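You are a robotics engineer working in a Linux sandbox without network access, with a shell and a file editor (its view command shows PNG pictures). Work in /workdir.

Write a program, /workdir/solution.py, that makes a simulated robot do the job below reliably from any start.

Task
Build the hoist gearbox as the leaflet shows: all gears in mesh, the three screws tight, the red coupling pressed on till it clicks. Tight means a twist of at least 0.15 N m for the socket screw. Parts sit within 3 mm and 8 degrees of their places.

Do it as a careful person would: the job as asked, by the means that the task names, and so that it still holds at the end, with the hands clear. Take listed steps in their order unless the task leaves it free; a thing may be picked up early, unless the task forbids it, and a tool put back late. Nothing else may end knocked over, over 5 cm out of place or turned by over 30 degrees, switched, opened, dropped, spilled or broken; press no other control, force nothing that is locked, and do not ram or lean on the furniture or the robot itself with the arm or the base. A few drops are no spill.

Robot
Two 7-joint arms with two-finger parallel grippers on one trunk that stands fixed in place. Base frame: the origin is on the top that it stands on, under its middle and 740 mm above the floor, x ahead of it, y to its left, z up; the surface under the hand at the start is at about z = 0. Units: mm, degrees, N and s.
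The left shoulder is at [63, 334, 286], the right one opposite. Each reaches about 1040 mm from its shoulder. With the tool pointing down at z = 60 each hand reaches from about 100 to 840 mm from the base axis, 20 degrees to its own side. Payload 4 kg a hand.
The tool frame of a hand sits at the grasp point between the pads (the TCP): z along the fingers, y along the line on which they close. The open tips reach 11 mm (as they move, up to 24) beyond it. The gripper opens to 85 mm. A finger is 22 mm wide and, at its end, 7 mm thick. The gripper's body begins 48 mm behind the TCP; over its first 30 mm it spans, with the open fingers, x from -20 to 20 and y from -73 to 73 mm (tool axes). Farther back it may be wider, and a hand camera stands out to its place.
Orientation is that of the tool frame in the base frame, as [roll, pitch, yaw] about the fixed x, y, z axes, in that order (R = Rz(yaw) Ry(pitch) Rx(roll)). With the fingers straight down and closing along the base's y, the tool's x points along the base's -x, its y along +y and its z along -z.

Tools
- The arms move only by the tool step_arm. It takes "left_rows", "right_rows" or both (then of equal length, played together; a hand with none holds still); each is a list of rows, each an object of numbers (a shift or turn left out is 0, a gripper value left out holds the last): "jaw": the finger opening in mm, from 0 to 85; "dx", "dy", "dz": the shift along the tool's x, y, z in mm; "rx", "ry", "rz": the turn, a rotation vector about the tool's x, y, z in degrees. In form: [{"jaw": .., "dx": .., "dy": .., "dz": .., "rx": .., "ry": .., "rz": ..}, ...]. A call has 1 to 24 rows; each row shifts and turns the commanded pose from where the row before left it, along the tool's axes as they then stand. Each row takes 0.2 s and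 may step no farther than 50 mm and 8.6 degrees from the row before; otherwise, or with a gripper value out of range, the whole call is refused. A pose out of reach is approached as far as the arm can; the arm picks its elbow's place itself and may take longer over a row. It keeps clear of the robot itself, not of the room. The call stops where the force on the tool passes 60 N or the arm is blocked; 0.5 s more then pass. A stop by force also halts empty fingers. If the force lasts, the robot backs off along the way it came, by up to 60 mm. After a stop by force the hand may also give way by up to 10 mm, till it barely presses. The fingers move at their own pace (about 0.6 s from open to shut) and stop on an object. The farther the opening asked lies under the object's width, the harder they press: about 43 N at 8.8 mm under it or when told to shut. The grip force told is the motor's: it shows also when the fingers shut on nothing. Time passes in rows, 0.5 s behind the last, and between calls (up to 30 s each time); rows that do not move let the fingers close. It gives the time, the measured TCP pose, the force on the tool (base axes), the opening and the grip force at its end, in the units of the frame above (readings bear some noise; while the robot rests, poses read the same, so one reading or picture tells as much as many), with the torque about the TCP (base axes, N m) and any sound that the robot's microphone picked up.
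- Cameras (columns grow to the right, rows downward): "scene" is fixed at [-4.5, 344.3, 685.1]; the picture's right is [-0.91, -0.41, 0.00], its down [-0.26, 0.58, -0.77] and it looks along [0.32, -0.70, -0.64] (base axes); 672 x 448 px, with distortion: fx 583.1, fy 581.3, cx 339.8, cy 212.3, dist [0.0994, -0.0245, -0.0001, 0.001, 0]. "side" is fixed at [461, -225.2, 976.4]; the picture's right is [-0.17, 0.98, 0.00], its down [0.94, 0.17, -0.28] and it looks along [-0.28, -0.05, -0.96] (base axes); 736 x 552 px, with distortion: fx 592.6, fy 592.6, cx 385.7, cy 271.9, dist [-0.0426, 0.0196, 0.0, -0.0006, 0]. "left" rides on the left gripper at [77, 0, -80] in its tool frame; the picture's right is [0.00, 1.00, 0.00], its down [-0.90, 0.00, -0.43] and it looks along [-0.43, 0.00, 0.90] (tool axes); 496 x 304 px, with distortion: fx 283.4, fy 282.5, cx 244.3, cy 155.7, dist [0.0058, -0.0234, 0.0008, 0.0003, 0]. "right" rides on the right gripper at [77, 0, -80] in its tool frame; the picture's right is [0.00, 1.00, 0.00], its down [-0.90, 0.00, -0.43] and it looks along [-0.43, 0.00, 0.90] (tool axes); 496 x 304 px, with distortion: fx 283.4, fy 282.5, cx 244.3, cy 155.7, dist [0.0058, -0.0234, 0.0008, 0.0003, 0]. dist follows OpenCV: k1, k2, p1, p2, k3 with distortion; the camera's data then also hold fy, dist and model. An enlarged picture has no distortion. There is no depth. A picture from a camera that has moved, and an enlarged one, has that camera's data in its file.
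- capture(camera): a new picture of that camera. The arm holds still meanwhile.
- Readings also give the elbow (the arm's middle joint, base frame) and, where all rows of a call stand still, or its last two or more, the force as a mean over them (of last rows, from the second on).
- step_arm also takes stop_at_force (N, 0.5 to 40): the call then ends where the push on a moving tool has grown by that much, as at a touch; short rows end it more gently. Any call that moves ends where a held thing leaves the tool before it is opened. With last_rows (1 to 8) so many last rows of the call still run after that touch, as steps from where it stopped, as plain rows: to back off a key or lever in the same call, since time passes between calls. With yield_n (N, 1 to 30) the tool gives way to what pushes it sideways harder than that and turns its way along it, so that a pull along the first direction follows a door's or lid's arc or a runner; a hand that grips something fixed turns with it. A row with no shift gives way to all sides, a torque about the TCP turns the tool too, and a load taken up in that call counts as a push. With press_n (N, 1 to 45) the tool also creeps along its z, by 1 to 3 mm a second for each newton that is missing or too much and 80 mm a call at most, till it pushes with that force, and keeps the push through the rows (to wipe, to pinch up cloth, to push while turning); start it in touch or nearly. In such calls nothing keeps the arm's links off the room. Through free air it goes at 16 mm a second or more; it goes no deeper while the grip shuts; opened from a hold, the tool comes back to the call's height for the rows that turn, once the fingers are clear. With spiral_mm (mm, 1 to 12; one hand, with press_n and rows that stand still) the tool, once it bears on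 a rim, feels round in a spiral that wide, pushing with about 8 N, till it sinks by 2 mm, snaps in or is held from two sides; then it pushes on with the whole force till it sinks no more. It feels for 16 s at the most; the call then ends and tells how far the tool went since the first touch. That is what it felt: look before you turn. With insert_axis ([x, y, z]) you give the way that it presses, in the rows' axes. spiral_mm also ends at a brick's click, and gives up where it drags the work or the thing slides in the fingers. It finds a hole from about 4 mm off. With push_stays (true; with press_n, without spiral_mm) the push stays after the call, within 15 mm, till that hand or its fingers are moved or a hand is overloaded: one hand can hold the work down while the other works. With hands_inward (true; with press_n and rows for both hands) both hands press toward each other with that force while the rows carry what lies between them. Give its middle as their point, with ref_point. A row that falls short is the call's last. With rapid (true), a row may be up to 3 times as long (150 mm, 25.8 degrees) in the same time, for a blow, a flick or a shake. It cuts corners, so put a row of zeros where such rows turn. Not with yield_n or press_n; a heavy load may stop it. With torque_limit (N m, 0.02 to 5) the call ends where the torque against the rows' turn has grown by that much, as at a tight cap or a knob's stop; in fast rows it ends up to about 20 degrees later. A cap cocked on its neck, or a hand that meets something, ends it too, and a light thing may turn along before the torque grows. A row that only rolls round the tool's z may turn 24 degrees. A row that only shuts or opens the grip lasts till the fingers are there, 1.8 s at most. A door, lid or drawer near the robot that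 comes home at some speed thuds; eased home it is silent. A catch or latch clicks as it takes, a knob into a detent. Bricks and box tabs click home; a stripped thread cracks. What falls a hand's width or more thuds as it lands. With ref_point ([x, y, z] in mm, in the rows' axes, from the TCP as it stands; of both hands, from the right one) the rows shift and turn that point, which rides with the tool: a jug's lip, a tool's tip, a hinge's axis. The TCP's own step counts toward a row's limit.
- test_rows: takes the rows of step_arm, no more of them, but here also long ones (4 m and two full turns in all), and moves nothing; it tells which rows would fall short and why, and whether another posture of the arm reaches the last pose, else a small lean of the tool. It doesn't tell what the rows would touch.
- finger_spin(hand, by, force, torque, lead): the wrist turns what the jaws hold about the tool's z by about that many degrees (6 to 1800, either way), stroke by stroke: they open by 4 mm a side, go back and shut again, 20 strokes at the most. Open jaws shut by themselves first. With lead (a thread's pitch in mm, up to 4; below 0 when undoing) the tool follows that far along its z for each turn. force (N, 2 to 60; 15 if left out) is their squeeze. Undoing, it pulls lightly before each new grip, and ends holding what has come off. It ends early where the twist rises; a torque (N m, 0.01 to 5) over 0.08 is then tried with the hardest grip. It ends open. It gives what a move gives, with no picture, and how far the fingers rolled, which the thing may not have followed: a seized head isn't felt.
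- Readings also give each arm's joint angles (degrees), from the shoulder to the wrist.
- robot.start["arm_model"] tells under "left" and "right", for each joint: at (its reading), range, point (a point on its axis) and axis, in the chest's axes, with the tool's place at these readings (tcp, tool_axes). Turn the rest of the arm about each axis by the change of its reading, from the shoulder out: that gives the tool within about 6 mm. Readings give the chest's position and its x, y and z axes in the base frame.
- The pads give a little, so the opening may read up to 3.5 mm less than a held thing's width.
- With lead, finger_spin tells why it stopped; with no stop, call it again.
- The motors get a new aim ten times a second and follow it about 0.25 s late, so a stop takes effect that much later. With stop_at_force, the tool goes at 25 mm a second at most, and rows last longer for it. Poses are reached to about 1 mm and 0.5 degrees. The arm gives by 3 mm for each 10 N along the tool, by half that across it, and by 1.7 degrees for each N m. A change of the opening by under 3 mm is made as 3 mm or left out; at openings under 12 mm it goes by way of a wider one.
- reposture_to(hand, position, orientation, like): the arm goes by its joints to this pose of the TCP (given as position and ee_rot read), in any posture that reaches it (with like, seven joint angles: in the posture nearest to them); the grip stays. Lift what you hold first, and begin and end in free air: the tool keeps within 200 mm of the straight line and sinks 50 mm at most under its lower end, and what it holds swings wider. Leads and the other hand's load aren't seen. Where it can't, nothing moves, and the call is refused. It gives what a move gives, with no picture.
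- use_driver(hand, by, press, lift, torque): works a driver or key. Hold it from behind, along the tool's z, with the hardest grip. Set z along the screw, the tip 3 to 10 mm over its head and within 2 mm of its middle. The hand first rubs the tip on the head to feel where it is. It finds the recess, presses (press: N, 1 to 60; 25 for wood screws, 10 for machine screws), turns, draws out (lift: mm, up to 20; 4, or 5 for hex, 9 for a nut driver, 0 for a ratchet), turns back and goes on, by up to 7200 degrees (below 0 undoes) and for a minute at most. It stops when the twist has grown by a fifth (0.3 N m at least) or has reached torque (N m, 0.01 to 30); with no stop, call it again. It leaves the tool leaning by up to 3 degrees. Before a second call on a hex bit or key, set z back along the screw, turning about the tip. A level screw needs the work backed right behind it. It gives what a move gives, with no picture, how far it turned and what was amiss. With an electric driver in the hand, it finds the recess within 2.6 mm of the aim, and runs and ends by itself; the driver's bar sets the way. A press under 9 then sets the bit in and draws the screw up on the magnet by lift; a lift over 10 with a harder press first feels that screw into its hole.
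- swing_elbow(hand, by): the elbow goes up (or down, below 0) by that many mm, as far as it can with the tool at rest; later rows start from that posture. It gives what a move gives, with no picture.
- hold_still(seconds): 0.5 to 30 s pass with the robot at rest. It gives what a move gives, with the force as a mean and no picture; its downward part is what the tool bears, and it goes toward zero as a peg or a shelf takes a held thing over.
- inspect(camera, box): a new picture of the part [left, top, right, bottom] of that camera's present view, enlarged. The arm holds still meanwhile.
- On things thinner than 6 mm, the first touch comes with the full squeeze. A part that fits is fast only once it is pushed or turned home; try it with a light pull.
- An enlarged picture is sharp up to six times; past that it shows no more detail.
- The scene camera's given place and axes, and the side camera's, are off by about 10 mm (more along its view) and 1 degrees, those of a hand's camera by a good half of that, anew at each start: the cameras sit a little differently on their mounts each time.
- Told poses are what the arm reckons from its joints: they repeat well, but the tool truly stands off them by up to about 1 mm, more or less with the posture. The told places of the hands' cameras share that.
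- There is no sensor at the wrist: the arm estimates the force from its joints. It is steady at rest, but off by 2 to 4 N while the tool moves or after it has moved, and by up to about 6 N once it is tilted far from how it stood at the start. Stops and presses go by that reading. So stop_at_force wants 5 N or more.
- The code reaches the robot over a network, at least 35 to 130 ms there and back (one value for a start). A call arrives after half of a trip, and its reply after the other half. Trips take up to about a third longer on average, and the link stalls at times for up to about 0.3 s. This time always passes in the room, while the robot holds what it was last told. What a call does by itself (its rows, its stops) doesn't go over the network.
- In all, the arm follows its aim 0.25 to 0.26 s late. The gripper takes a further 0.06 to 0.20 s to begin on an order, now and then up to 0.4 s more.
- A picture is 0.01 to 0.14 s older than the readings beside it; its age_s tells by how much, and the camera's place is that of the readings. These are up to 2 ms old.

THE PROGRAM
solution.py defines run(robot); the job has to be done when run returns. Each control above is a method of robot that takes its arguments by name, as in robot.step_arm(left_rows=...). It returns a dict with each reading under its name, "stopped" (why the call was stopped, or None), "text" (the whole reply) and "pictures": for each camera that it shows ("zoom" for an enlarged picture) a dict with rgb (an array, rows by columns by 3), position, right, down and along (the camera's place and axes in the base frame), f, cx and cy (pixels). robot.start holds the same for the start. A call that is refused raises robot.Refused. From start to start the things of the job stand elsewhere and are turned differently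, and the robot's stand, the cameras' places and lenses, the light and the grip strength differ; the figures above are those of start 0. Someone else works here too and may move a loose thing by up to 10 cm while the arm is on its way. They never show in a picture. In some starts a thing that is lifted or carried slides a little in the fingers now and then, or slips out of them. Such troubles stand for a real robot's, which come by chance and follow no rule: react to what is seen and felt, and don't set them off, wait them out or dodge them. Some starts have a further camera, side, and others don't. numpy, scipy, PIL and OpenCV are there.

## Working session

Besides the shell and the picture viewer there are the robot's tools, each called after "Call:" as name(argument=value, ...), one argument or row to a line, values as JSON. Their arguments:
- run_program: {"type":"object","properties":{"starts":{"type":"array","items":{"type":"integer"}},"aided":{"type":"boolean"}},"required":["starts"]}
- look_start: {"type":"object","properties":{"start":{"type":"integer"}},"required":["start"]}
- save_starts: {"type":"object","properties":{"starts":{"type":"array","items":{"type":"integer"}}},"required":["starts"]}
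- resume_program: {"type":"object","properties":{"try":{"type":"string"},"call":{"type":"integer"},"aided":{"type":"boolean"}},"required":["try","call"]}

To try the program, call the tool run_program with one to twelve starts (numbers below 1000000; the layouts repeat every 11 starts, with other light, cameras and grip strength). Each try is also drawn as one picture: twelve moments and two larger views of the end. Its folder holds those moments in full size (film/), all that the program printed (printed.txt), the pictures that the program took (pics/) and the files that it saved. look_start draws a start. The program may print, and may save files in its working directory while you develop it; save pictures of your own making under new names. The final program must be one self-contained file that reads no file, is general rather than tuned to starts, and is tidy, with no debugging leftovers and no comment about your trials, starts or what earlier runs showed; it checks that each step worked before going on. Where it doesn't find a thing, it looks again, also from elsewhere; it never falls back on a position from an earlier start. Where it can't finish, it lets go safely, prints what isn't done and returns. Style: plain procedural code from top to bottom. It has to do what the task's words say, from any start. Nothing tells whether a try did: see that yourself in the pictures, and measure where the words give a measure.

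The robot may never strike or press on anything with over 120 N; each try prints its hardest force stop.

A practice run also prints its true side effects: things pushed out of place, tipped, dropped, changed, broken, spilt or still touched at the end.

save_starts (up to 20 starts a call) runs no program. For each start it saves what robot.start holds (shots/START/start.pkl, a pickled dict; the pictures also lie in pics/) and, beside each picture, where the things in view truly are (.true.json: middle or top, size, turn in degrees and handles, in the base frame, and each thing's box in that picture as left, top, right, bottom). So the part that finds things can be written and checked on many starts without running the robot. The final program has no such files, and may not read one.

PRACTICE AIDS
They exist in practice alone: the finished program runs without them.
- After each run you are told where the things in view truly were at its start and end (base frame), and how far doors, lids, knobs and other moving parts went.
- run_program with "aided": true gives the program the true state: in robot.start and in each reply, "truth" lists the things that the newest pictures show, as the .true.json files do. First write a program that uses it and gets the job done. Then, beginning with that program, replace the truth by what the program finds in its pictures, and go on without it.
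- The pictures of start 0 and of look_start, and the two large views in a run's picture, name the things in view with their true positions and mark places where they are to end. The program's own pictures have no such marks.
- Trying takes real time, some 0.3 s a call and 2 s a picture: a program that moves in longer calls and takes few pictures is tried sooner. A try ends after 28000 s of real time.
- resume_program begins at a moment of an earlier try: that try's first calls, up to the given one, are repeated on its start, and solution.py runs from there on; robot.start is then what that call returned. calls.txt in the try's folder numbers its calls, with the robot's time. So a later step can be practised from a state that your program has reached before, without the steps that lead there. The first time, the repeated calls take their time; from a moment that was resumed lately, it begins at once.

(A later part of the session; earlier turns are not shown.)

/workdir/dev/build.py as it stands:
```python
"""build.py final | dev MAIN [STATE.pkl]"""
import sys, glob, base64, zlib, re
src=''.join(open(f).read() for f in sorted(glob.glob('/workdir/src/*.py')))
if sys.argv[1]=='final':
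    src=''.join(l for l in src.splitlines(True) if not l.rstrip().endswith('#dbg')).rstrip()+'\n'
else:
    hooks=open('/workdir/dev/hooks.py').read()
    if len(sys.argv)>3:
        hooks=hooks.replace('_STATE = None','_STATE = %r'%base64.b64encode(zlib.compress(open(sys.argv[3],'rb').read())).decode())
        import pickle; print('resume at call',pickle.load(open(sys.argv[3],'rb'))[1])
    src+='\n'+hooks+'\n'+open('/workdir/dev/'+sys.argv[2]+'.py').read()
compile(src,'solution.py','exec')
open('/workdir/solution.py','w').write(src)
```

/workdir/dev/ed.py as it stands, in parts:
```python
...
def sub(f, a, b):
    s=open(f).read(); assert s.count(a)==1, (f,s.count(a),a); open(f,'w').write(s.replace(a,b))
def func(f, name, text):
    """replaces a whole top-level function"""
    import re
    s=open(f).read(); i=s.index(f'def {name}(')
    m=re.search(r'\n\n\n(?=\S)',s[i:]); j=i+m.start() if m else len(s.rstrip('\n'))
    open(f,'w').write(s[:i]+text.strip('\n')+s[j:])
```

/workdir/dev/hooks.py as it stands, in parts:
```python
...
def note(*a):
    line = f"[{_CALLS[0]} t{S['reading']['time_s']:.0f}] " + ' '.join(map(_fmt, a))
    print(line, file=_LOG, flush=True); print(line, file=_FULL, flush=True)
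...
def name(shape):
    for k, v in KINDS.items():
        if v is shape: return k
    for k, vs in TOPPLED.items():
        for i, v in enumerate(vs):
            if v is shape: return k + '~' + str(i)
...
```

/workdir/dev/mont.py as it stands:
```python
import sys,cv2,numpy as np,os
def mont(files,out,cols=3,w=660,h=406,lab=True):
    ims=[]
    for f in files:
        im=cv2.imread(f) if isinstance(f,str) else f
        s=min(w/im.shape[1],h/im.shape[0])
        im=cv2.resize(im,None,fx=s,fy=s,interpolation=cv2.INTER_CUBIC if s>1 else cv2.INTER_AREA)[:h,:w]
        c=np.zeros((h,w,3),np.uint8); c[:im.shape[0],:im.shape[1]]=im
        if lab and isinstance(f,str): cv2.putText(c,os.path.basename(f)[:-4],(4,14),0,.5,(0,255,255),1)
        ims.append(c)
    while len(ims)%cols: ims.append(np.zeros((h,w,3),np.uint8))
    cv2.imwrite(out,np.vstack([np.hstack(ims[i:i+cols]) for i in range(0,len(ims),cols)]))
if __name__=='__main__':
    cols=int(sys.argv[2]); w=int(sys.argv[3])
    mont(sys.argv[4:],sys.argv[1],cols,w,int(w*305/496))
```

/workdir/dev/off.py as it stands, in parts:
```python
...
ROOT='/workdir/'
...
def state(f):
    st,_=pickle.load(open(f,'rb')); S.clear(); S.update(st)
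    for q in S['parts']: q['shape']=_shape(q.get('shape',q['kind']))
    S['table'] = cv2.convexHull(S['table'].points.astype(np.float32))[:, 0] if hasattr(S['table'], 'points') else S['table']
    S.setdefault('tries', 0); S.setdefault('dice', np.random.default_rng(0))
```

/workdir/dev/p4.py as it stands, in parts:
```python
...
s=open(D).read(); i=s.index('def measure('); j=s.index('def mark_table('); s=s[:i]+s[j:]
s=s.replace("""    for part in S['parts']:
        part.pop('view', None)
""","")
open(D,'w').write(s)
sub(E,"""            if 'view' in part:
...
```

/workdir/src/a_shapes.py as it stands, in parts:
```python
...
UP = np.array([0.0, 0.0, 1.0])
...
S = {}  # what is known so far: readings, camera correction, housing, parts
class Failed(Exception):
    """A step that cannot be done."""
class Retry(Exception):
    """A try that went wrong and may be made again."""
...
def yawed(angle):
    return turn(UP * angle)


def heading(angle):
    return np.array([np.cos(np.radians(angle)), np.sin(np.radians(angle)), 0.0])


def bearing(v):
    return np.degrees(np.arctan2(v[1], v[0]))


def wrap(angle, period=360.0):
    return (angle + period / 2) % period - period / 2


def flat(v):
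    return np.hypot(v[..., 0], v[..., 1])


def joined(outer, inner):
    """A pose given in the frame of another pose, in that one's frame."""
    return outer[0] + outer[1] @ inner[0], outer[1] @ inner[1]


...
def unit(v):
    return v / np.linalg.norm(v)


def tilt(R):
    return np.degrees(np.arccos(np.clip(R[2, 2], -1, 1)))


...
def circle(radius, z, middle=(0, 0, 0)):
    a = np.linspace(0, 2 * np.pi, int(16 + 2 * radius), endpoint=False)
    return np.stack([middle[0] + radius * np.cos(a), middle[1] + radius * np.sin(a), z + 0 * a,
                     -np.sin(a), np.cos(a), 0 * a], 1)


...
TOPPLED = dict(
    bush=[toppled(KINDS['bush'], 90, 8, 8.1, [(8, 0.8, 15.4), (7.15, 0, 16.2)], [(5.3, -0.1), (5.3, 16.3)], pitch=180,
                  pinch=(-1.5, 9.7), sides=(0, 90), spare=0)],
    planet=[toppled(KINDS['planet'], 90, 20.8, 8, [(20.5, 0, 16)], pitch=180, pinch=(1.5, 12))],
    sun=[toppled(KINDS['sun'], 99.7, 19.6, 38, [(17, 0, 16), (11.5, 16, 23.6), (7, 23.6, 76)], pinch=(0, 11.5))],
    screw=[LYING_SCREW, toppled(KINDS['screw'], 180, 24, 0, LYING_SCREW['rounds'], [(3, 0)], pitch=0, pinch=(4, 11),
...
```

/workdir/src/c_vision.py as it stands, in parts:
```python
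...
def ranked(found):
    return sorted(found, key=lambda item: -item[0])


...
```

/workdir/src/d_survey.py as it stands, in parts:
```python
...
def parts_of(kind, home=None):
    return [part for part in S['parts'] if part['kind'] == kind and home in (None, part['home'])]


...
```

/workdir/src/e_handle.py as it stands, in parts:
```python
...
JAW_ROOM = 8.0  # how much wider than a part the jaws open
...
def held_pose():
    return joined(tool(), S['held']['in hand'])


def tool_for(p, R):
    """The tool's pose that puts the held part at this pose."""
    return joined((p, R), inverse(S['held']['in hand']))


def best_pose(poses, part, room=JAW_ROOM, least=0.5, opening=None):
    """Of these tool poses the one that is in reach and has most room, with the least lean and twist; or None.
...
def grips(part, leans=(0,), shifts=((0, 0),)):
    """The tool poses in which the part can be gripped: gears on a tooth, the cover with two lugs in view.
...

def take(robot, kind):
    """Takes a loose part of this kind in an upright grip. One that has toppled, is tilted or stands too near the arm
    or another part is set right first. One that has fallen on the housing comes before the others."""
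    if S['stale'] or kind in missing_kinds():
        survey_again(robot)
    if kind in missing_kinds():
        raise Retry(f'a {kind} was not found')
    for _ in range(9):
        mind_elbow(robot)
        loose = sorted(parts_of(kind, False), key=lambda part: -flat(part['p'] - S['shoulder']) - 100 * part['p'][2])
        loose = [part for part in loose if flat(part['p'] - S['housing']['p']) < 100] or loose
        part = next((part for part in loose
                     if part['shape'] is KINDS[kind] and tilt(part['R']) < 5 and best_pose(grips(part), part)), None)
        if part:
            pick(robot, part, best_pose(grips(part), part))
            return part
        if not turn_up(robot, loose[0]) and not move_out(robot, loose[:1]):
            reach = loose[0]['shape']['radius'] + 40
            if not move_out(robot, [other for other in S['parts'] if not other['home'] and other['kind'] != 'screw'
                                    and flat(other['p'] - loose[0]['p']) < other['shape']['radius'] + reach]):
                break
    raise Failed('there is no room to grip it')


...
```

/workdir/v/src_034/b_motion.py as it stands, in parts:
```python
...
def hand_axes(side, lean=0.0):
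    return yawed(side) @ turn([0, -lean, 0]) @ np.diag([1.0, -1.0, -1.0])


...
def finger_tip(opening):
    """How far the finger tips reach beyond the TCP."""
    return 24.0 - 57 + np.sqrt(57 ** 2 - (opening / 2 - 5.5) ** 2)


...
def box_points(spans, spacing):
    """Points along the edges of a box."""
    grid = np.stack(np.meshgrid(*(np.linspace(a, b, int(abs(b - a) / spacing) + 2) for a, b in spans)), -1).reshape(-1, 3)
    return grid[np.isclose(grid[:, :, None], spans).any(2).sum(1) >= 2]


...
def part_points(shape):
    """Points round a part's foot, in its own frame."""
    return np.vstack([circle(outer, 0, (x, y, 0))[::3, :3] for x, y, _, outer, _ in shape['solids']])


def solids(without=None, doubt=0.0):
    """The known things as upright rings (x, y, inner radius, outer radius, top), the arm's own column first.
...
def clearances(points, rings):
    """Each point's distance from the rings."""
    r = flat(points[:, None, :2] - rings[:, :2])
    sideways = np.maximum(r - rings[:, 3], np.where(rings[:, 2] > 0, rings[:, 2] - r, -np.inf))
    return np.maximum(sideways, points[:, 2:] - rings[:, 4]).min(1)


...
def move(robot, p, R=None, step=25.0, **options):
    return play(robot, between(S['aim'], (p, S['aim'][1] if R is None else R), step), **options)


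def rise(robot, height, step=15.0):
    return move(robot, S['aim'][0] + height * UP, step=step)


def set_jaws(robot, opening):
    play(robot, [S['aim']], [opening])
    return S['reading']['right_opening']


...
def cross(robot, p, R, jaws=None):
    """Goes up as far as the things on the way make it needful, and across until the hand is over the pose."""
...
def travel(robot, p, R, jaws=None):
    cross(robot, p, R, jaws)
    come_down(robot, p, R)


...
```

```bash
cd /workdir && cat src/d_survey.py; cat dev/hooks.py dev/t_all.py dev/t_find.py dev/t_topple.py dev/y7.py dev/ed.py dev/sum.py dev/off.py
```

```text
# ---------------------------------------------------------------- finding the things

def get_ready(robot):
    S.clear()
    S.update(reading=robot.start, mount=np.zeros(6), parts=[], held=None, clicked=False, stale=False,
             tries=0, dice=np.random.default_rng(0))
    S['shoulder'] = np.array(robot.start['arm_model']['right']['point'][0]) * [1, 1, 0] + robot.start['chest position']
    S['aim'] = p, R = tool()
    picture = robot.start['pictures']['right']
    S['lens'] = dict(f=picture['f'], centre=np.array([picture['cx'], picture['cy']]), size=picture['rgb'].shape[1::-1],
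                     offset=R.T @ (picture['position'] - p), axes=R.T @ camera_axes(picture))
    park_left_arm(robot)
    mind_elbow(robot, -1)


def lookouts(shift=0):
    """Poses from which the hand camera sees the table round the right arm."""
    return [(beside_base(radius, around + shift, z), hand_axes(around + shift, lean))
            for radius, z, lean, arounds in ((360, 240, 12, (-45, -5, 35, 70)), (190, 190, 0, (95, 45, -10, -65)))
            for around in arounds]


def hints(view, shape, heights):
    """Poses in a wide view at which the shape may stand at one of the heights, the likeliest first."""
    outline = np.vstack([shape['edges'], LIP]) if shape is KINDS['housing'] else shape['edges']
    ray, res, found = view['axes'][:, 2], max(1.0, shape['radius'] / 35), []
    for z in heights:
        found += search(view, outline, view['eye'] + ray * (z - view['eye'][2]) / ray[2], LEVEL, 0.8 * view['eye'][2],
                        res, yaws_of(shape, 1.5 * res), 8 if shape['radius'] < 25 else 2, shape['radius'])
    return [(p, R) for score, p, R in ranked(found) if score > shape['hint'] and tone_fits(view, shape, p, R)]


def close_look(robot, shape, p, span):
    return look(robot, p + shape['height'] / 2 * UP, max(extent(shape), 0.55 * shape['height']) + span + 4)


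def examine(robot, shape, p, R, span, **options):
    """Takes a close look for the shape near the pose. Gives its pose and the view, or None."""
    view = close_look(robot, shape, p, span)
    share, p, R = locate(view, shape, p, R, span, **options)
    note('examine', name(shape), view['n'], share, p, bearing(R[:, 0]), tone_fits(view, shape, p, R))  #dbg
    return (p, R, view) if share > shape['proof'] else None


def find_housing(robot):
    shape = KINDS['housing']
    for pose in lookouts()[1:] + lookouts(-18):
        travel(robot, *pose, 85)
        for (p, R), yaw in itertools.product(hints(look(robot), shape, (-14, 0, 14))[:2], (0, 60)):
            seen = examine(robot, shape, p, yawed(yaw) @ R, 15, slack=(9, 9, 9, 1, 1, 9), sway=8,
                           shifts=along_sight(p, (-18, -6, 6, 18)))
            if seen:
                S['housing'] = dict(kind='housing', shape=shape, p=seen[0] * [1, 1, 0], R=yawed(bearing(seen[1][:, 0])),
                                    home=True)
                S['parts'].append(S['housing'])
                return
    raise Failed('the housing was not found')


def calibrate(robot):
    """Corrects the hand camera's place, and the housing's, from views of the housing from several sides."""
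    housing, views, marks = S['housing'], [], []
    keys = np.array([(x, y, top) for x, y, _, _, top in KINDS['housing']['solids'] if top > 22])

    def errors(x):
        S['mount'] = x[:6]
        points = keys @ (yawed(x[8]) @ housing['R']).T + housing['p'] + [x[6], x[7], 0]
        rows = [x[:6] / [30, 30, 30, 4, 4, 4]]
        for view, mark in zip(views, marks):
            place_camera(view)
            rows.append((project(view, points) - mark).ravel() / pixels_per_mm(view, housing['p']))
        return np.concatenate(rows)

    for twist, lean, distance, aside in ((0, 0, 150, 0), (0, 0, 110, 45), (100, 0, 110, 0), (50, -25, 120, 0),
                                         (-50, 15, 110, 0), (-100, 0, 110, 0), (0, 0, 110, -45), (0, 0, 90, 0)):
        middle = housing['p'] + BOSS_TOP * UP
        R = hand_axes(azimuth(middle) + twist, lean)
        travel(robot, middle - distance * R[:, 2] + aside * R[:, 1], R)
        view = look(robot, middle, 100)
        share, p, R = locate(view, KINDS['housing'], housing['p'], housing['R'], 25, (9, 9, 9, 1, 1, 9),
                             along_sight(middle, (-4, 0, 4) if views else range(-20, 21, 4)), 4.5)
        if share > KINDS['housing']['proof']:
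            views.append(view)
            marks.append(project(view, keys @ R.T + p))
            x = least_squares(errors, np.r_[S['mount'], 0, 0, 0], loss='soft_l1', f_scale=0.5).x
            misses = errors(x)[6:]
            housing.update(p=housing['p'] + [x[6], x[7], 0], R=yawed(x[8]) @ housing['R'])
    if len(views) < 5 or np.median(np.abs(misses)) > 0.6:
        raise Failed('the hand camera could not be calibrated on the housing')
    note('calibrated', len(views), S['mount'], housing['p'], bearing(housing['R'][:, 0]), np.sqrt((misses ** 2).mean()))  #dbg


def parts_of(kind, home=None):
    return [part for part in S['parts'] if part['kind'] == kind and home in (None, part['home'])]


def missing_kinds():
    return [kind for kind, shape in KINDS.items() if len(parts_of(kind)) < shape.get('count', 0)]


def middle_of(shape, p, R):
    return p + R[:, 2] * shape['height'] / 2


def is_new(view, kind, shape, p, R):
    """Whether a part at this pose would be neither inside a known thing nor in line with a known part of its kind."""
    middle = middle_of(shape, p, R)
    sight = unit(middle - view['eye'])
    core = np.vstack([circle((inner + outer) / 2, 0.6 * top, (x, y, 0)) for x, y, inner, outer, top in shape['solids']])
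    apart = [np.linalg.norm(np.cross(middle_of(part['shape'], *pose_of(part)) - middle, sight)) for part in parts_of(kind)]
    return (kind in missing_kinds() and min(apart, default=np.inf) > KINDS[kind]['radius'] + 5
            and clearances(moved(core, p, R)[:, :3], solids()).min() > -2)


def look_round(robot, view):
    """Adds the missing parts that the wide view, taken from where the hand is, shows standing upright."""
    for kind in missing_kinds():
        shape = KINDS[kind]
        for p, R in hints(view, shape, [RACK if kind == 'screw' else 0]):
            if is_new(view, kind, shape, p, R):
                seen = examine(robot, shape, p, R, 5, sway=max(8, 400 / shape['radius']))
                if seen and tone_fits(seen[2], shape, *seen[:2]):
                    S['parts'].append(dict(kind=kind, shape=shape, p=seen[0], R=seen[1], home=False))


def blobs(view, shape):
    """The middles of the patches in a wide view that have the shape's colour and size and are no known thing."""
    tone = tones(cv2.GaussianBlur(view['rgb'], (0, 0), 0.7), view)
    free = (view['free'] > 0.5).astype(np.uint8)
    for x, y, _, outer, top in solids():
        hull = np.vstack([circle(outer + 1.5, z, (x, y, 0))[:, :3] for z in (0, min(top, 150))])
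        cv2.fillConvexPoly(free, cv2.convexHull(project(view, hull).clip(-9000, 9000).astype(np.int32)), 0)
    uv = project(view, np.array([(x, y, 0) for x, y in S['table']])).clip(-9000, 9000).astype(np.int32)
    table = tone[free & cv2.fillConvexPoly(np.zeros_like(free), uv, 1) > 0]
    if len(table) < 3000:
        return
    mask = free & in_tone(shape, tone) & (flat(tone - np.median(table, 0)) > 0.22)
    _, _, stats, centres = cv2.connectedComponentsWithStats(cv2.morphologyEx(mask, cv2.MORPH_CLOSE, np.ones((3, 3))))
    for area, centre in zip(stats[1:, cv2.CC_STAT_AREA], centres[1:]):
        ray = view['axes'] @ np.r_[centre - view['centre'], view['f']]
        middle = view['eye'] + ray * (10 - view['eye'][2]) / ray[2]
        size = area / pixels_per_mm(view, middle) ** 2 / (2 * shape['radius'] * shape['height'])
        if 0.25 < size < 4 and off_table(middle) < 130 and flat(middle) > 90 and middle[0] < S['far edge'] + 25:
            yield middle


def viewpoints(middle, lean):
    """Poses of the hand over this point, or as near to that as the arm's column lets it come; the lowest first."""
    over = beside_base(max(170, flat(middle - S['shoulder'])), azimuth(middle), middle[2])
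    poses = [(over + z * UP, hand_axes(azimuth(middle) + twist, lean)) for z in range(120, 300, 30) for twist in (0, -80, 80)]
    return [(p, R) for p, R in poses if in_reach(p, R) and hand_clearance(hand_points(85, 85) @ R.T + p, solids()) > 5]


def leaning(shape, p, R):
    """The pose, and others with the same middle that lean this way and that, or lie across it."""
    leans = [angle * heading(way) for angle, step in ((0, 360), (15, 60), (30, 30), (45, 24)) for way in range(0, 360, step)]
    if on_side(shape):
        leans = [0 * UP, 90 * UP, *np.outer([-15, 15, -30, 30], R[:, 1])]
    return [(p + shape['height'] / 2 * (R[:, 2] - turn(lean) @ R[:, 2]), turn(lean) @ R) for lean in leans]


def best_guesses(view, kind, middle, span):
    """The poses and shapes that a part of this kind may have near the middle, each with its agreement, the best first.
    A face that leans towards the line of sight looks much like one that leans away, so both are given."""
    sight, slack, guesses = unit(middle - view['eye']), (9, 9, 5, 3, 3, 9), []
    for shape in [KINDS[kind], *TOPPLED.get(kind, [])]:
        found = [seen for shift in (-24, -12, 0, 12) for seen in sightings(view, shape, middle + shift * sight, span)]
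        found = [seen for seen in found if tone_fits(view, shape, *seen[1:]) and is_new(view, kind, shape, *seen[1:])]
        for _, p, R in ranked(found)[:3]:
            for pose in leaning(shape, p, R):
                _, *pose = locate(view, shape, *pose, 6, slack, sway=6 if on_side(shape) else 30)
                guesses.append((*fit([view], shape, *pose, slack), shape))
                if guesses[-1][0] > shape['proof'] + 0.3 and tilt(pose[1]) < 8:
                    break
    guesses = ranked(guesses)[:6]
    for _, p, R, shape in guesses[:3]:
        top = p + shape['height'] * R[:, 2]
        sight = unit(top - view['eye'])
        R = (LEVEL - 2 * np.outer(sight, sight)) @ R * [1, 1, -1]
        if not on_side(shape):
            guesses.append((*fit([view], shape, top - shape['height'] * R[:, 2], R, slack), shape))
    return ranked(guesses)


def identify(robot, kind, middle, span):
    """Looks closely for a part that may lie anyhow near the middle. Adds it if a view from another side bears it out."""
    poses = [pose for pose in viewpoints(middle, 10) if pose[0][2] > middle[2] + 140 + span]
    if not poses:
        return
    mind_elbow(robot)
    travel(robot, *poses[0], 85)
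    first = look(robot, middle, max(extent(KINDS[kind]), 0.6 * KINDS[kind]['height']) + span)
    guesses = best_guesses(first, kind, middle, span)
    note('identify', kind, first['n'], middle, [(name(g[3]), round(g[0], 2), round(tilt(g[2]))) for g in guesses[:4]])  #dbg
    if not guesses or guesses[0][0] < 0.35:
        return
    _, p, R, shape = guesses[0]
    middle = middle_of(shape, p, R)
    shunned = unit(middle - first['eye']) + 0.5 * R[:, 2] * [1, 1, 0]
    travel(robot, *min(viewpoints(middle, 0) or poses, key=lambda pose: pose[0][2] / 1000
                       + unit(middle - pose[0] - pose[1] @ S['lens']['offset']) @ shunned), 85)
    second = close_look(robot, shape, p, 12)
    share, p, R, shape = ranked(triangulate(first, second, guess[3], *guess[1:3]) for guess in guesses)[0]
    note('measured', name(shape), second['n'], share, p, bearing(R[:, 0]), tilt(R))  #dbg
    if share > shape['proof'] and is_new(second, kind, shape, p, R):
        S['parts'].append(dict(kind=kind, shape=shape, p=p, R=R if tilt(R) > 5 else yawed(bearing(R[:, 0])), home=False))


def triangulate(first, second, shape, p, R):
    """Corrects a pose from the first view by the second, and lays it on the table if that fits about as well.
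    Gives the agreement of the worse view, the pose and the shape."""
    sight = unit(middle_of(shape, p, R) - first['eye'])
    _, p_seen, R = ranked(fit([second], shape, p + shift * sight, R, (2, 2, 2, 1, 1, 1), (2, 1.2, 0.7))
                          for shift in range(-24, 25, 3))[0]
    rays = np.stack([sight, unit(second['eye'] - middle_of(shape, p_seen, R))], 1)
    p = p + sight * np.linalg.lstsq(rays, p_seen - p, rcond=None)[0][0]
    _, p, R = fit([first, second], shape, p, R, (9, 9, 9, 5, 5, 9), (1.8, 1.2, 0.7))
    share = min(fit([view], shape, p, R, (1, 1, 0.1, 0.2, 0.2, 0.2))[0] for view in (first, second))
    found = [(share + 0.05 * min(0, p[2]), p, R)]
    for level in (0, RACK) if shape is KINDS['screw'] else (0,):
        if abs(p[2] - level) < 5 and tilt(R) < 16:
            seen = [locate(view, shape, np.r_[p[:2], level], yawed(bearing(R[:, 0])), 3, sway=6) for view in (first, second)]
            found.append((min(seen[0][0], seen[1][0]) + 0.06 - (flat(seen[0][1] - seen[1][1]) > 2.5), *ranked(seen)[0][1:]))
    return *ranked(found)[0], shape


def survey(robot, before=None):
    """Looks round until all parts are found. Those that are not as they were before, if that is given, or that don't
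    stand upright on the table, are identified one by one."""
    here, views, tried = S['aim'], [], []
    for poses in ([here, *lookouts()[::-1]], lookouts(-18 + 6 * S['tries'])):
        known = len(S['parts'])
        for p, R in poses:
            if missing_kinds():
                mind_elbow(robot)
                travel(robot, p, R, 85)
                views.append(look(robot))
                look_round(robot, views[-1])
        if before is None:
            mark_table()
        shifted = [part for part in S['parts'][known:] if before is not None and not any(
            old['shape'] is part['shape'] and np.linalg.norm(old['p'] - part['p']) < 2.5 for old in before)]
        S['parts'] = [part for part in S['parts'] if not any(part is other for other in shifted)]
        for kind in missing_kinds():
            places = [middle_of(part['shape'], *pose_of(part)) for part in shifted if part['kind'] == kind]
            places += sorted((middle for view in views for middle in blobs(view, KINDS[kind])),
                             key=lambda p: flat(p - here[0]) + 5 * max(0, off_table(p)))
            note('suspects', kind, np.array(places)[:, :2].round().tolist() if places else [])  #dbg
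            for middle in places:
                if kind in missing_kinds() and all(other != kind or flat(middle - p) > 18 for other, p in tried):
                    tried.append((kind, middle))
                    with contextlib.suppress(Retry):
                        identify(robot, kind, middle, 22)
            if kind in missing_kinds() and before is not None:
                identify(robot, kind, S['housing']['p'] + (50 if parts_of('cover', True) else 28) * UP, 85)


def survey_again(robot):
    """Finds all loose parts anew, since one has been moved or has fallen."""
    p, before = tool()[0], [part for part in S['parts'] if not part['home']]
    travel(robot, beside_base(max(170, flat(p - S['shoulder']) - 60), azimuth(p), 200), hand_axes(azimuth(p)), 85)
    S['parts'] = [part for part in S['parts'] if part['home']]
    survey(robot, before)
    S['stale'] = False


def mark_table():
    """Notes how far the table is sure to be bare, from where the parts stand."""
    points = np.vstack([part_points(part['shape']) @ part['R'].T + part['p'] for part in S['parts']])
    S['table'] = cv2.convexHull(points[:, :2].astype(np.float32))[:, 0]
    S['far edge'] = max(part['p'][0] + part['shape']['radius'] for part in S['parts'])


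def off_table(p):
    """How far the point is outside the known part of the table; below 0 inside."""
    return -cv2.pointPolygonTest(S['table'], (float(p[0]), float(p[1])), True)


# ---- development hooks
import pickle as _pk, time as _time, base64 as _b64, zlib as _zl, traceback as _tb
np.set_printoptions(precision=2, suppress=True, linewidth=200)
_look = look
_N = [0]; _TRUTH = [None]
_CALLS = [0]
_LOG = open('log.txt', 'w')
_FULL = open('full.txt', 'w')
def _fmt(a):
    return f'{a:.2f}' if isinstance(a, (float, np.floating)) else str(a)
def note(*a):
    line = f"[{_CALLS[0]} t{S['reading']['time_s']:.0f}] " + ' '.join(map(_fmt, a))
    print(line, file=_LOG, flush=True); print(line, file=_FULL, flush=True)
_SKIP = ('time_s', 'left_', 'right_', 'right joints', 'chest ')
def note_reply(r, options):
    extra = ' | '.join(l for l in r['text'].splitlines() if not l.startswith(_SKIP))
    print(f"   #{_CALLS[0]} {r['right_position']} {r['right_ee_rot']} F{r['right_wrist_force']} T{r['right_torque']} o{r['right_opening']} g{r['right_gripper_force']} j{np.round(r['right_joint angles']).astype(int).tolist()} {options or ''} {extra}", file=_FULL, flush=True)
    if extra and 'changed by as much' not in extra: print(f'   #{_CALLS[0]} {extra}', file=_LOG, flush=True)
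def _bare(q): return q and {k: name(v) if k == 'shape' else v for k, v in q.items() if k != 'view'}
def look(robot, point=None, radius=None):
    v = _look(robot, point, radius)
    _pk.dump({k: v[k] for k in ('rgb', 'f', 'centre', 'told_eye', 'told_axes', 'tool', 'opening')} | dict(truth=_TRUTH[0], mount=S['mount'].copy(), point=point, parts=[_bare(q) for q in S['parts']], held=_bare(S['held'])), open(f'v{_N[0]:03d}.pkl', 'wb'))
    v['n'] = _N[0]; _N[0] += 1
    return v
class _Proxy:
    def __init__(self, robot): self._r = robot; self.start = robot.start; self.Refused = robot.Refused
    def __getattr__(self, name):
        f = getattr(self._r, name)
        def call(**k):
            _CALLS[0] += 1
            r = f(**k)
            _TRUTH[0] = r.get('truth')
            return r
        return call
def name(shape):
    for k, v in KINDS.items():
        if v is shape: return k
    for k, vs in TOPPLED.items():
        for i, v in enumerate(vs):
            if v is shape: return k + '~' + str(i)
def _shape(n): return TOPPLED[n.split('~')[0]][int(n[-1])] if '~' in n else KINDS[n]
def checkpoint(name):
    note('CHECKPOINT', name, 'call', _CALLS[0])
    st = dict(S); st['reading'] = {k: v for k, v in S['reading'].items() if k != 'pictures'}
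    st['parts'] = [_bare(q) for q in S['parts']]; st['housing'] = st['parts'][0]
    st['held'] = next((b for b, q in zip(st['parts'], S['parts']) if q is S['held']), None)
    _pk.dump((st, _CALLS[0]), open(f'state_{name}.pkl', 'wb'))
_STATE = None
def _resume():
    if _STATE is None: return False
    st, _CALLS[0] = _pk.loads(_zl.decompress(_b64.b64decode(_STATE)))
    S.clear(); S.update(st)
    for q in S['parts']: q['shape'] = _shape(q.get('shape', q['kind']))
    S['table'] = cv2.convexHull(S['table'].points.astype(np.float32))[:, 0] if hasattr(S['table'], 'points') else S['table']
    S.setdefault('tries', 0); S.setdefault('dice', np.random.default_rng(0))
    return True
_run = run
def run(robot):
    global get_ready, build
    robot = _Proxy(robot); t = _time.time()
    try:
        if _resume():
            S.setdefault('clicked', False)
            get_ready = lambda robot: None
            build = assemble
        _run(robot)
    except Exception:
        print(_tb.format_exc()[-400:])
    print(round(_time.time() - t), round(_time.process_time()))
_assemble = assemble
def assemble(robot):
    with_retries(robot, survey_again)
    checkpoint('found')
    for q in S['parts']: note(name(q['shape']), q['p'], bearing(q['R'][:, 0]), tilt(q['R']))
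    _assemble(robot)
_run = run
def run(robot):
    global get_ready, build
    robot = _Proxy(robot); t = _time.time()
    try:
        if _resume():
            S.setdefault('clicked', False)
            get_ready = lambda robot: None
            build = assemble
        _run(robot)
    except Exception:
        print(_tb.format_exc()[-400:])
    print(round(_time.time() - t), round(_time.process_time()))
def topple(robot, kind, rng):
    part = take(robot, kind)
    lying = TOPPLED[kind][0]
    spots = np.array([(x, y, 0) for x in range(130, 345, 8) for y in range(-490, 60, 8)], float)
    spots = spots[flat(spots - S['shoulder']) > 215]
    rings = solids(part); rings[:, 2], rings[:, 4] = 0, 300
    room = clearances(spots, rings) - lying['radius']
    for spot in spots[np.argsort(-np.minimum(room, 22) + rng.random(len(spots)))[:60]]:
        tws = rng.permutation([-125, -105, -85, 85, 105, 125])
        for tw in tws:
            R = hand_axes(azimuth(spot) + tw, 63)
            p = spot + (40 if kind != 'sun' else 55) * UP - 22 * R[:, 2]
            if best_pose([(p, R)], part, 20, 4):
                travel(robot, p, R)
                S['held'] = None
                set_jaws(robot, part['shape']['width'] + 25)
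                rise(robot, 70)
                part.update(p=spot, R=yawed(side_of(R)), shape=lying, home=True)
                return
    put_back(robot)
def assemble(robot):
    rng = np.random.default_rng(int(abs(S['mount'][0]) * 1000))
    for kind in ('bush', 'coupling', 'bush', 'planet', 'sun', 'screw', 'screw'):
        try:
            with_retries(robot, lambda robot: topple(robot, kind, rng))
        except Failed as why:
            print(kind, why); break
    for part in S['parts'][1:]: part['home'] = False
    S['stale'] = True
    checkpoint('toppled')
    for pose in lookouts()[::-1]:
        mind_elbow(robot)
        travel(robot, *pose, 85)
        note('wide', look(robot)['n'])
    checkpoint('looked')
_run = run
def run(robot):
    global get_ready, build
    robot = _Proxy(robot); t = _time.time()
    try:
        if _resume():
            S.setdefault('clicked', False)
            get_ready = lambda robot: None
            build = assemble
        _run(robot)
    except Exception:
        print(_tb.format_exc()[-400:])
    print(round(_time.time() - t), round(_time.process_time()))
from off import *
d=ROOT+'runs/034_start43'
rng=np.random.default_rng(1); leans = (0, -10, 10, -20, 20, -28, 28, -36, 36, -44, 44)
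def stage(part):
    for i,(asides, ups, room) in enumerate((([0], [0], JAW_ROOM), ([0, -6, 6], [0, 3], 5), ([0, -4, 4, -8.5, 8.5], [0, 6], 4))):
        g=best_pose(grips(part, leans, itertools.product(asides, ups)), part, room)
        if g: return i,round(tilt(-g[1]))
    return None
for cp in ('bush1','bush3'):
  for sh in (TOPPLED['bush'][0],KINDS['bush']):
    state(d+f'/state_{cp}.pkl'); out=[]
    while len(out)<(30 if 'body' in sh else 12):
        p=S['housing']['p']+54*np.sqrt(rng.random())*heading(rng.random()*360)+16*UP; R=yawed(rng.random()*360)
        pts=(box_points([(-8,8),(-7,7),(8,8)],2) if 'body' in sh else circle(8,8)[:,:3])@R.T+p
        c=clearances(np.vstack([pts,p+8*UP]),solids()[3:]).min()
        if not 0<c<4: continue
        part=dict(kind='bush',shape=sh,p=p,R=R,home=False); out.append(stage(part))
    print(cp,name(sh),out)
state(d+'/state_drop576.3.pkl'); S['parts']=[q for q in S['parts'] if q['home'] or q['kind']!='planet']
R=turn(42.6*heading(83)); print(stage(dict(kind='planet',shape=KINDS['planet'],p=np.array([247.84,-61.46,35.63])-8*R[:,2],R=R,home=False)))
A,B,C,D,E,F=[f'/workdir/src/{x}.py' for x in ('a_shapes','b_motion','c_vision','d_survey','e_handle','f_steps')]
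def sub(f, a, b):
    s=open(f).read(); assert s.count(a)==1, (f,s.count(a),a); open(f,'w').write(s.replace(a,b))
def func(f, name, text):
    """replaces a whole top-level function"""
    import re
    s=open(f).read(); i=s.index(f'def {name}(')
    m=re.search(r'\n\n\n(?=\S)',s[i:]); j=i+m.start() if m else len(s.rstrip('\n'))
    open(f,'w').write(s[:i]+text.strip('\n')+s[j:])
"""sum.py RUN : one short account per start"""
import sys,glob,re
for d in sorted(glob.glob(f'/workdir/runs/{int(sys.argv[1]):03d}_start*'),key=lambda d:int(d.split('start')[1])):
    L=open(d+'/log.txt').read().splitlines()
    cps=[l.split()[3] for l in L if 'CHECKPOINT' in l]
    print('==',d.split('/')[-1],'last',cps[-1] if cps else None,'|',open(d+'/printed.txt').read().strip().replace('\n',' | ')[-200:])
    last=''
    for l in L:
        if 'CHECKPOINT' in l: last=l.split()[3]
        m=re.search(r'in hand (\w+) (\d+) ([\d.]+) \[([^]]*)\] \[([^]]*)\]',l)
        odd=m and (float(m.group(3))<0.55 or max(abs(float(x)) for x in m.group(4).split())>1.5)
        m2=re.search(r'pressed (\w+) (\S+)',l)
        if "measured " in l and "pose" not in l or "RETRY" in l or 'DROPPED' in l or odd or (m2 and abs(float(m2.group(2)))>2.5 and m2.group(1)!='coupling') or 'thud' in l or 'wiggle' in l and 'wiggle 0.50' not in l: print('    ',last,l[:140])
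"""offline helpers"""
import pickle, glob, json, re, time, sys, os
import numpy as np, cv2
ROOT='/workdir/'
for _f in sorted(glob.glob(ROOT+'src/*.py')):
    exec(compile(open(_f).read(), _f, 'exec'))
sys.path.insert(0,ROOT+'dev')
from mont import mont
S["mount"]=np.zeros(6)
def note(*a): print(*a)
np.set_printoptions(precision=2, suppress=True, linewidth=160)
def load(run, n, own=False):
    d=glob.glob(ROOT+f'runs/{run:03d}_*')[0] if isinstance(run,int) else run
    v=pickle.load(open(f'{d}/v{n:03d}.pkl','rb'))
    if own: S['mount']=v['mount']
    prepare(v); return v
def draw(v, items=(), scale=2, label=None):
    im=cv2.resize(np.ascontiguousarray(v['rgb'][...,::-1]),None,fx=scale,fy=scale,interpolation=cv2.INTER_CUBIC)
    cols=[(0,255,0),(0,0,255),(255,0,255),(255,255,0),(0,255,255),(255,0,0)]
    for i,(shape,p,R) in enumerate(items):
        shape=KINDS[shape] if isinstance(shape,str) else shape
        uv=(project(v,visible_edges(v,shape,p,R)[:,:3])+.5)*scale-.5
        for u in uv:
            if abs(u).max()<5000: cv2.circle(im,tuple(np.round(u*8).astype(int)),6,cols[i%6],-1,cv2.LINE_AA,3)
    if label: cv2.putText(im,str(label),(5,22),0,.7,(0,255,255),2)
    return im
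def truth(start):
    out={}
    for f in glob.glob(ROOT+f'shots/{start%11}/pics/*.true.json'):
        d=json.load(open(f))
        for t in (d['things'] if isinstance(d,dict) and 'things' in d else d): out[t['name']]=t
    return out
NAMES={'bronze bush':'bush','planet gear':'planet','sun gear shaft':'sun','ring gear':'ring','gearbox cover':'cover','socket screw':'screw','drive coupling':'coupling'}
def truths(start):
    out=[]
    for f in glob.glob(ROOT+f'shots/{start%11}/pics/*.true.json'):
        for t in json.load(open(f))['things']:
            if t['name'] in NAMES:
                k=NAMES[t['name']]; c=np.array(t['centre'])
                if k=='cover': c=np.array([390,-270,0.])
                if not any(k==k2 and flat(c-c2)<3 for k2,c2 in out): out.append((k,c))
    return out

def name(shape):
    for k, v in KINDS.items():
        if v is shape: return k
    for k, vs in TOPPLED.items():
        for i, v in enumerate(vs):
            if v is shape: return k + '~' + str(i)
def _shape(n): return TOPPLED[n.split('~')[0]][int(n[-1])] if '~' in n else KINDS[n]
def state(f):
    st,_=pickle.load(open(f,'rb')); S.clear(); S.update(st)
    for q in S['parts']: q['shape']=_shape(q.get('shape',q['kind']))
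    S['table'] = cv2.convexHull(S['table'].points.astype(np.float32))[:, 0] if hasattr(S['table'], 'points') else S['table']
    S.setdefault('tries', 0); S.setdefault('dice', np.random.default_rng(0))
```

```bash
cd /workdir && cat > /tmp/e1.py <<'EOF'
import sys; sys.path.insert(0,'/workdir/dev')
from ed import *
sub(E,'''def take(robot, kind):''','''def shove(part):
    """Where the shut fingers start, and the way they go, to push a part towards more room. None if there is no such."""
    outline, rings = part_points(part['shape']) @ part['R'].T + part['p'] + 4 * UP, solids(part)
    ways = [heading(angle) for angle in np.arange(0, 360, 15) + 15 * S['dice'].random()]
    for _, way in ranked((np.mean([clearances(outline + d * way, rings).min() for d in (4, 8, 12)]), way) for way in ways):
        behind = part['p'] + 4 * UP + (((outline - part['p']) @ way).min() - 13) * way
        axes = [hand_axes(side, lean) for side in bearing(way) + np.arange(0, 360, 90) for lean in (0, -20, 20)]
        pose = best_pose([(behind + (up - 0.2 * tilt(-R)) * UP + 4 * UP - finger_tip(0) * R[:, 2], R) for R in axes for up in (-4, 0)],
                         None, 0, 0.5, 0)
        if pose:
            return pose, way
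    return None


def take(robot, kind):''')
EOF
python3 /tmp/e1.py; cat > dev/y8.py <<'EOF'
from off import *
d=ROOT+'runs/034_start43'
rng=np.random.default_rng(1); leans = (0, -10, 10, -20, 20, -28, 28, -36, 36, -44, 44)
def stage(part):
    for i,(asides, ups, room) in enumerate((([0], [0], JAW_ROOM), ([0, -6, 6], [0, 3], 5), ([0, -4, 4, -8.5, 8.5], [0, 6], 4))):
        g=best_pose(grips(part, leans, itertools.product(asides, ups)), part, room)
        if g: return i,round(tilt(-g[1]))
    return None
for cp in ('bush1','bush3'):
  for sh in (TOPPLED['bush'][0],):
    state(d+f'/state_{cp}.pkl'); out=[]
    while len(out)<(40):
        p=S['housing']['p']+54*np.sqrt(rng.random())*heading(rng.random()*360)+16*UP; R=yawed(rng.random()*360)
        pts=(box_points([(-8,8),(-7,7),(8,8)],2) if 'body' in sh else circle(8,8)[:,:3])@R.T+p
        c=clearances(np.vstack([pts,p+8*UP]),solids()[3:]).min()
        if not 0<c<4: continue
        part=dict(kind='bush',shape=sh,p=p,R=R,home=False); S['parts'].append(part); st=stage(part); out.append(st)
        if st is None:
            t=time.time(); s=shove(part); t=time.time()-t
            q=p-S['housing']['p']
            if s:
                pts=part_points(sh)@R.T+p+4*UP
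                cl=[round(clearances(pts+k*s[1],solids(part)).min(),1) for k in (0,4,8,12)]
                part['p']=p+10*s[1]
                print(cp,round(flat(q)),round(wrap(bearing(q)-bearing(S['housing']['R'][:,0]),120)),'way',round(wrap(bearing(s[1])-bearing(R[:,0]),180)),'lean',round(tilt(-s[0][1])),cl,stage(part),round(t,1))
            else: print(cp,'none')
        S['parts'].pop()
EOF
cd dev && python3 y8.py
```

```text
bush1 24 -25 way -49 lean 0 [np.float64(2.1), np.float64(4.0), np.float64(4.0), np.float64(4.0)] (0, 20) 0.0
bush1 22 15 way -69 lean 0 [np.float64(-2.2), np.float64(0.9), np.float64(4.0), np.float64(4.0)] (1, 0) 0.0
bush1 19 -40 way -9 lean 0 [np.float64(1.6), np.float64(3.4), np.float64(4.0), np.float64(4.0)] (1, 20) 0.1
bush1 20 19 way 83 lean 0 [np.float64(0.4), np.float64(2.3), np.float64(4.0), np.float64(4.0)] (1, 0) 0.0
bush1 16 -44 way 18 lean 0 [np.float64(-0.1), np.float64(1.9), np.float64(4.0), np.float64(4.0)] (0, 44) 0.1
bush1 17 22 way -16 lean 0 [np.float64(1.3), np.float64(2.4), np.float64(4.0), np.float64(4.0)] (2, 36) 0.0
bush1 22 19 way 23 lean 0 [np.float64(1.8), np.float64(3.7), np.float64(4.0), np.float64(4.0)] (1, 0) 0.0
bush1 20 33 way 24 lean 0 [np.float64(1.5), np.float64(3.1), np.float64(4.0), np.float64(4.0)] (1, 0) 0.1
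bush1 23 26 way 56 lean 0 [np.float64(3.0), np.float64(4.0), np.float64(4.0), np.float64(4.0)] (0, 20) 0.0
bush1 17 -51 way 2 lean 0 [np.float64(-0.1), np.float64(1.8), np.float64(4.0), np.float64(4.0)] (1, 0) 0.1
bush3 18 41 way 7 lean 0 [np.float64(0.7), np.float64(-0.0), np.float64(0.4), np.float64(0.3)] None 0.1
bush3 20 -26 way 32 lean 0 [np.float64(1.6), np.float64(4.0), np.float64(4.0), np.float64(4.0)] (1, 20) 0.0
bush3 25 33 way 62 lean 0 [np.float64(-0.9), np.float64(0.8), np.float64(0.9), np.float64(-2.8)] None 0.1
bush3 48 20 way 38 lean 0 [np.float64(0.8), np.float64(2.9), np.float64(4.0), np.float64(4.0)] (0, 20) 0.0
bush3 53 1 way 16 lean 0 [np.float64(-0.3), np.float64(1.4), np.float64(2.9), np.float64(4.0)] (0, 20) 0.0
bush3 52 7 way -12 lean 0 [np.float64(0.6), np.float64(2.1), np.float64(3.4), np.float64(4.0)] (0, 44) 0.0
bush3 27 -39 way 74 lean 0 [np.float64(2.2), np.float64(4.0), np.float64(4.0), np.float64(4.0)] (0, 0) 0.1
bush3 24 33 way 28 lean 0 [np.float64(2.9), np.float64(4.0), np.float64(4.0), np.float64(4.0)] (0, 20) 0.0
bush3 50 -7 way -56 lean 0 [np.float64(1.6), np.float64(2.0), np.float64(2.1), np.float64(1.9)] (0, 20) 0.0
bush3 22 25 way -32 lean 0 [np.float64(0.6), np.float64(3.0), np.float64(4.0), np.float64(4.0)] (1, 20) 0.0
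bush3 19 -35 way 6 lean 0 [np.float64(1.8), np.float64(3.2), np.float64(4.0), np.float64(4.0)] (2, 10) 0.0
bush3 17 22 way -16 lean 0 [np.float64(0.6), np.float64(2.4), np.float64(4.0), np.float64(4.0)] None 0.0
bush3 21 49 way 85 lean 0 [np.float64(1.9), np.float64(4.0), np.float64(4.0), np.float64(4.0)] (0, 36) 0.1
```

```bash
cd /workdir && cat > /tmp/e2.py <<'EOF'
import sys; sys.path.insert(0,'/workdir/dev')
from ed import *
func(E,'shove','''
def shove(robot, part):
    """Pushes a part that leaves no room for a grip a little way towards more room, with shut fingers."""
    outline, rings = part_points(part['shape']) @ part['R'].T + 4 * UP, solids(part)
    ways = [heading(angle) for angle in np.arange(0, 360, 15) + 15 * S['dice'].random()]
    rooms = [sum(clearances(part['p'] + outline + far * way, rings).min() for far in (4, 8, 12)) for way in ways]
    for _, way in ranked(zip(rooms, ways)):
        tips = part['p'] + ((outline @ way).min() - 13) * way
        axes = [hand_axes(bearing(way) + side, lean) for side in range(0, 360, 90) for lean in (0, -20, 20)]
        pose = best_pose([(tips + (4 + tilt(-R) / 5) * UP - finger_tip(0) * R[:, 2], R) for R in axes], None, 0, opening=0)
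        if pose:
            travel(robot, *pose, 0)
            note('SHOVE', name(part['shape']), part['p'], bearing(way))  #dbg
            move(robot, pose[0] + 18 * way, step=2, stop_at_force=8)
            move(robot, *pose)
            return
''')
sub(E,'''                break
    raise Failed('there is no room to grip it')''','''                shove(robot, loose[0])
                break
    raise Retry('there is no room to grip it')''')
EOF
python3 /tmp/e2.py
cat > dev/t_drop.py <<'EOF'
_bring_over = bring_over
_PLAN = []
def bring_over(robot, seat, yaws, entry, release):
    part = S['held']
    if not _PLAN:
        rng = np.random.default_rng(int(abs(S['mount'][0]) * 1000))
        pool = [('bush', 1), ('bush', 3), ('ring', 0), ('planet', 0), ('planet', 2), ('sun', 0), ('cover', 0), ('screw', 1), ('coupling', 0)]
        _PLAN.extend([rng, [pool[i] for i in rng.choice(len(pool), 3, replace=False)]])
        note('PLAN', _PLAN[1])
    key = (part['kind'], len(parts_of(part['kind'], True)))
    if key in _PLAN[1]:
        _PLAN[1].remove(key); rng = _PLAN[0]
        pose = best_pose([tool_for(np.r_[seat[:2], release], yawed(yaw)) for yaw in yaws], part, 5, -1)
        goal = np.r_[seat[:2], entry + 3], joined(pose, part['in hand'])[1]
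        off = unit((held_pose()[0] - seat) * [1, 1, 0]) * rng.uniform(3, 50)
        cross(robot, tool_for(*goal)[0] + 6 * UP + off, pose[1])
        note('FORCED', key, off, held_pose()[0])
        set_jaws(robot, part['width'] + 12)
        rise(robot, 25)
        set_jaws(robot, 0)
    return _bring_over(robot, seat, yaws, entry, release)
EOF
cat dev/t_all.py >> dev/t_drop.py; grep -n "if \"measured" dev/sum.py | head -1 >/dev/null; sed -i "s/or \"RETRY\" in l/or \"RETRY\" in l or 'FORCED' in l or 'SHOVE' in l/" dev/sum.py
python3 dev/build.py dev t_all runs/034_start28/state_drop183.6.pkl
```

```text
resume at call 120
```

Call:
resume_program(
  try="034_start28",
  call=120,
)

```text
start 28: the program ran to its end; ended at 1535 s after 668 calls; force stops 0; side effects: none; picture: runs/035_start28/film.png
truly, at the start (base frame, mm): bronze bush middle [220.0, -187.0, 8.0], turned -61.0 degrees; bronze bush middle [212.0, -313.0, 8.0], turned -87.0 degrees; bronze bush middle [217.0, -274.0, 8.0], turned -80.0 degrees; bronze bush middle [157.0, -269.0, 8.0], turned -55.0 degrees; planet gear middle [76.0, -102.0, 8.0], turned -121.0 degrees; planet gear middle [117.0, -191.0, 8.0], turned -41.0 degrees; planet gear middle [182.0, -363.0, 8.0], turned -98.0 degrees; sun gear shaft middle [193.0, -501.0, 38.0], turned -89.0 degrees; ring gear middle [361.0, -486.0, 9.0], turned -90.0 degrees; gearbox cover middle [384.0, -280.0, 27.0], turned -30.0 degrees; socket screw middle [395.0, -35.0, 22.0], turned -90.0 degrees; socket screw middle [395.0, -75.0, 22.0], turned -90.0 degrees; socket screw middle [395.0, -115.0, 22.0], turned -90.0 degrees; drive coupling middle [155.0, -424.0, 15.0], turned -107.0 degrees; hex key middle [455.0,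 -75.0, 13.0], turned -90.0 degrees; leaflet middle [584.0, -215.0, 133.0], turned -90.0 degrees
truly, at the end (base frame, mm): bronze bush middle [255.0, -90.0, 24.0], turned -132.0 degrees; bronze bush middle [238.0, -61.0, 24.0], turned -36.0 degrees; bronze bush middle [289.0, -90.0, 24.0], turned -142.0 degrees; bronze bush middle [238.0, -119.0, 24.0], turned -43.0 degrees; planet gear middle [289.0, -90.0, 24.0], turned -160.0 degrees; planet gear middle [238.0, -60.0, 24.0], turned -112.0 degrees; planet gear middle [238.0, -119.0, 24.0], turned -15.0 degrees; sun gear shaft middle [255.0, -90.0, 54.0], turned 18.0 degrees; ring gear middle [256.0, -90.0, 25.0], turned -6.0 degrees; gearbox cover middle [244.0, -91.0, 43.0], turned -90.0 degrees; socket screw middle [296.0, -18.0, 28.0], turned -85.0 degrees; socket screw middle [172.0, -90.0, 28.0], turned 7.0 degrees; socket screw middle [297.0, -162.0, 28.0], turned 149.0 degrees; drive coupling middle [255.0, -90.0, 91.0], turned -2.0 degrees; leaflet middle [584.0, -215.0, 133.0], turned -90.0 degrees; hex key middle [455.0, -75.0, 13.0], turned -90.0 degrees
The gearbox is built.
1487 136
```

```bash
cd /workdir && python3 dev/sum.py 35 && python3 dev/build.py dev t_all runs/034_start43/state_drop576.3.pkl
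```

```text
== 035_start28 last coupling1 | The gearbox is built. | 1487 136
      [174 t276] measured cover 33 0.79 [ 323.55 -282.07    0.48] -0.42 0.00
      [178 t288] measured bush 35 0.31 [390.95 -28.36  14.62] 2.28 27.31
      [182 t301] measured bush~0 37 0.66 [ 281.85 -105.85   14.93] -46.09 3.00
     planet1 [345 t570] RETRY it slipped out of the fingers
     planet1 [345 t570] DROPPED planet [ 173.5 -225.1   93.7]
     drop569.9 [378 t609] measured planet 81 1.04 [ 154.16 -208.13    0.03] -7.96 0.00
     planet2 [451 t736] RETRY it slipped out of the fingers
     planet2 [451 t736] DROPPED planet [ 320.6 -406.4   94.6]
     drop735.6 [481 t769] measured planet 108 1.05 [ 318.04 -413.96    0.1 ] 1.24 0.00
     screw1    #618 heard: thud | stopped in row 10 (right hand): the held thing left the tool; the commanded pose is now the measured one
     screw1 [618 t1076] RETRY it slipped out of the fingers
     screw1 [618 t1076] DROPPED screw [331.5 -76.7 141.1]
     drop1076.5 [631 t1104] measured screw 132 0.74 [354.02 -80.69  -0.03] -1.67 0.00
resume at call 338
```

Call:
resume_program(
  try="034_start43",
  call=338,
)

```text
start 43: the program ran to its end; ended at 1466 s after 369 calls; force stops 0; side effects: none; picture: runs/036_start43/film.png
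truly, at the start (base frame, mm): bronze bush middle [262.0, -236.0, 8.0], turned -71.0 degrees; bronze bush middle [235.0, -284.0, 8.0], turned -80.0 degrees; bronze bush middle [260.0, -327.0, 8.0], turned -88.0 degrees; bronze bush middle [220.0, -380.0, 8.0], turned -100.0 degrees; planet gear middle [208.0, -218.0, 8.0], turned -73.0 degrees; planet gear middle [131.0, -242.0, 8.0], turned -57.0 degrees; planet gear middle [174.0, -323.0, 8.0], turned -59.0 degrees; sun gear shaft middle [109.0, -415.0, 38.0], turned -123.0 degrees; ring gear middle [360.0, -448.0, 9.0], turned -91.0 degrees; gearbox cover middle [384.0, -280.0, 27.0], turned -30.0 degrees; socket screw middle [395.0, -35.0, 22.0], turned -90.0 degrees; socket screw middle [395.0, -75.0, 22.0], turned -90.0 degrees; socket screw middle [395.0, -115.0, 22.0], turned -90.0 degrees; drive coupling middle [245.0, -471.0, 15.0], turned -54.0 degrees; leaflet middle [584.0, -195.0, 133.0], turned -90.0 degrees; hex key middle [455.0, -75.0, 13.0], turned -90.0 degrees
truly, at the end (base frame, mm): bronze bush middle [255.0, -90.0, 24.0], turned 96.0 degrees; bronze bush middle [238.0, -61.0, 24.0], turned -58.0 degrees; bronze bush middle [289.0, -90.0, 24.0], turned -58.0 degrees; bronze bush middle [238.0, -119.0, 24.0], turned -50.0 degrees; planet gear middle [289.0, -90.0, 24.0], turned -64.0 degrees; planet gear middle [238.0, -119.0, 24.0], turned -64.0 degrees; planet gear middle [238.0, -60.0, 24.0], turned 128.0 degrees; sun gear shaft middle [256.0, -90.0, 54.0], turned -10.0 degrees; ring gear middle [256.0, -90.0, 25.0], turned -14.0 degrees; gearbox cover middle [244.0, -90.0, 43.0], turned -90.0 degrees; socket screw middle [297.0, -18.0, 28.0], turned -94.0 degrees; socket screw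 middle [172.0, -90.0, 28.0], turned 26.0 degrees; socket screw middle [296.0, -162.0, 28.0], turned 128.0 degrees; drive coupling middle [256.0, -90.0, 91.0], turned 0.0 degrees; leaflet middle [584.0, -195.0, 133.0], turned -90.0 degrees; hex key middle [455.0, -75.0, 13.0], turned -90.0 degrees
The gearbox is built.
1021 62
```

```bash
cd /workdir && python3 dev/sum.py 36 && python3 dev/build.py dev t_drop
```

```text
== 036_start43 last coupling1 | The gearbox is built. | 1021 62
      [374 t638] measured planet~0 21 0.50 [ 468.05 -101.9     0.01] -90.44 0.00
      [378 t666] measured planet 23 0.84 [241.98 -61.31  28.16] 0.83 42.22
      [413 t735] pressed planet 9.94
```

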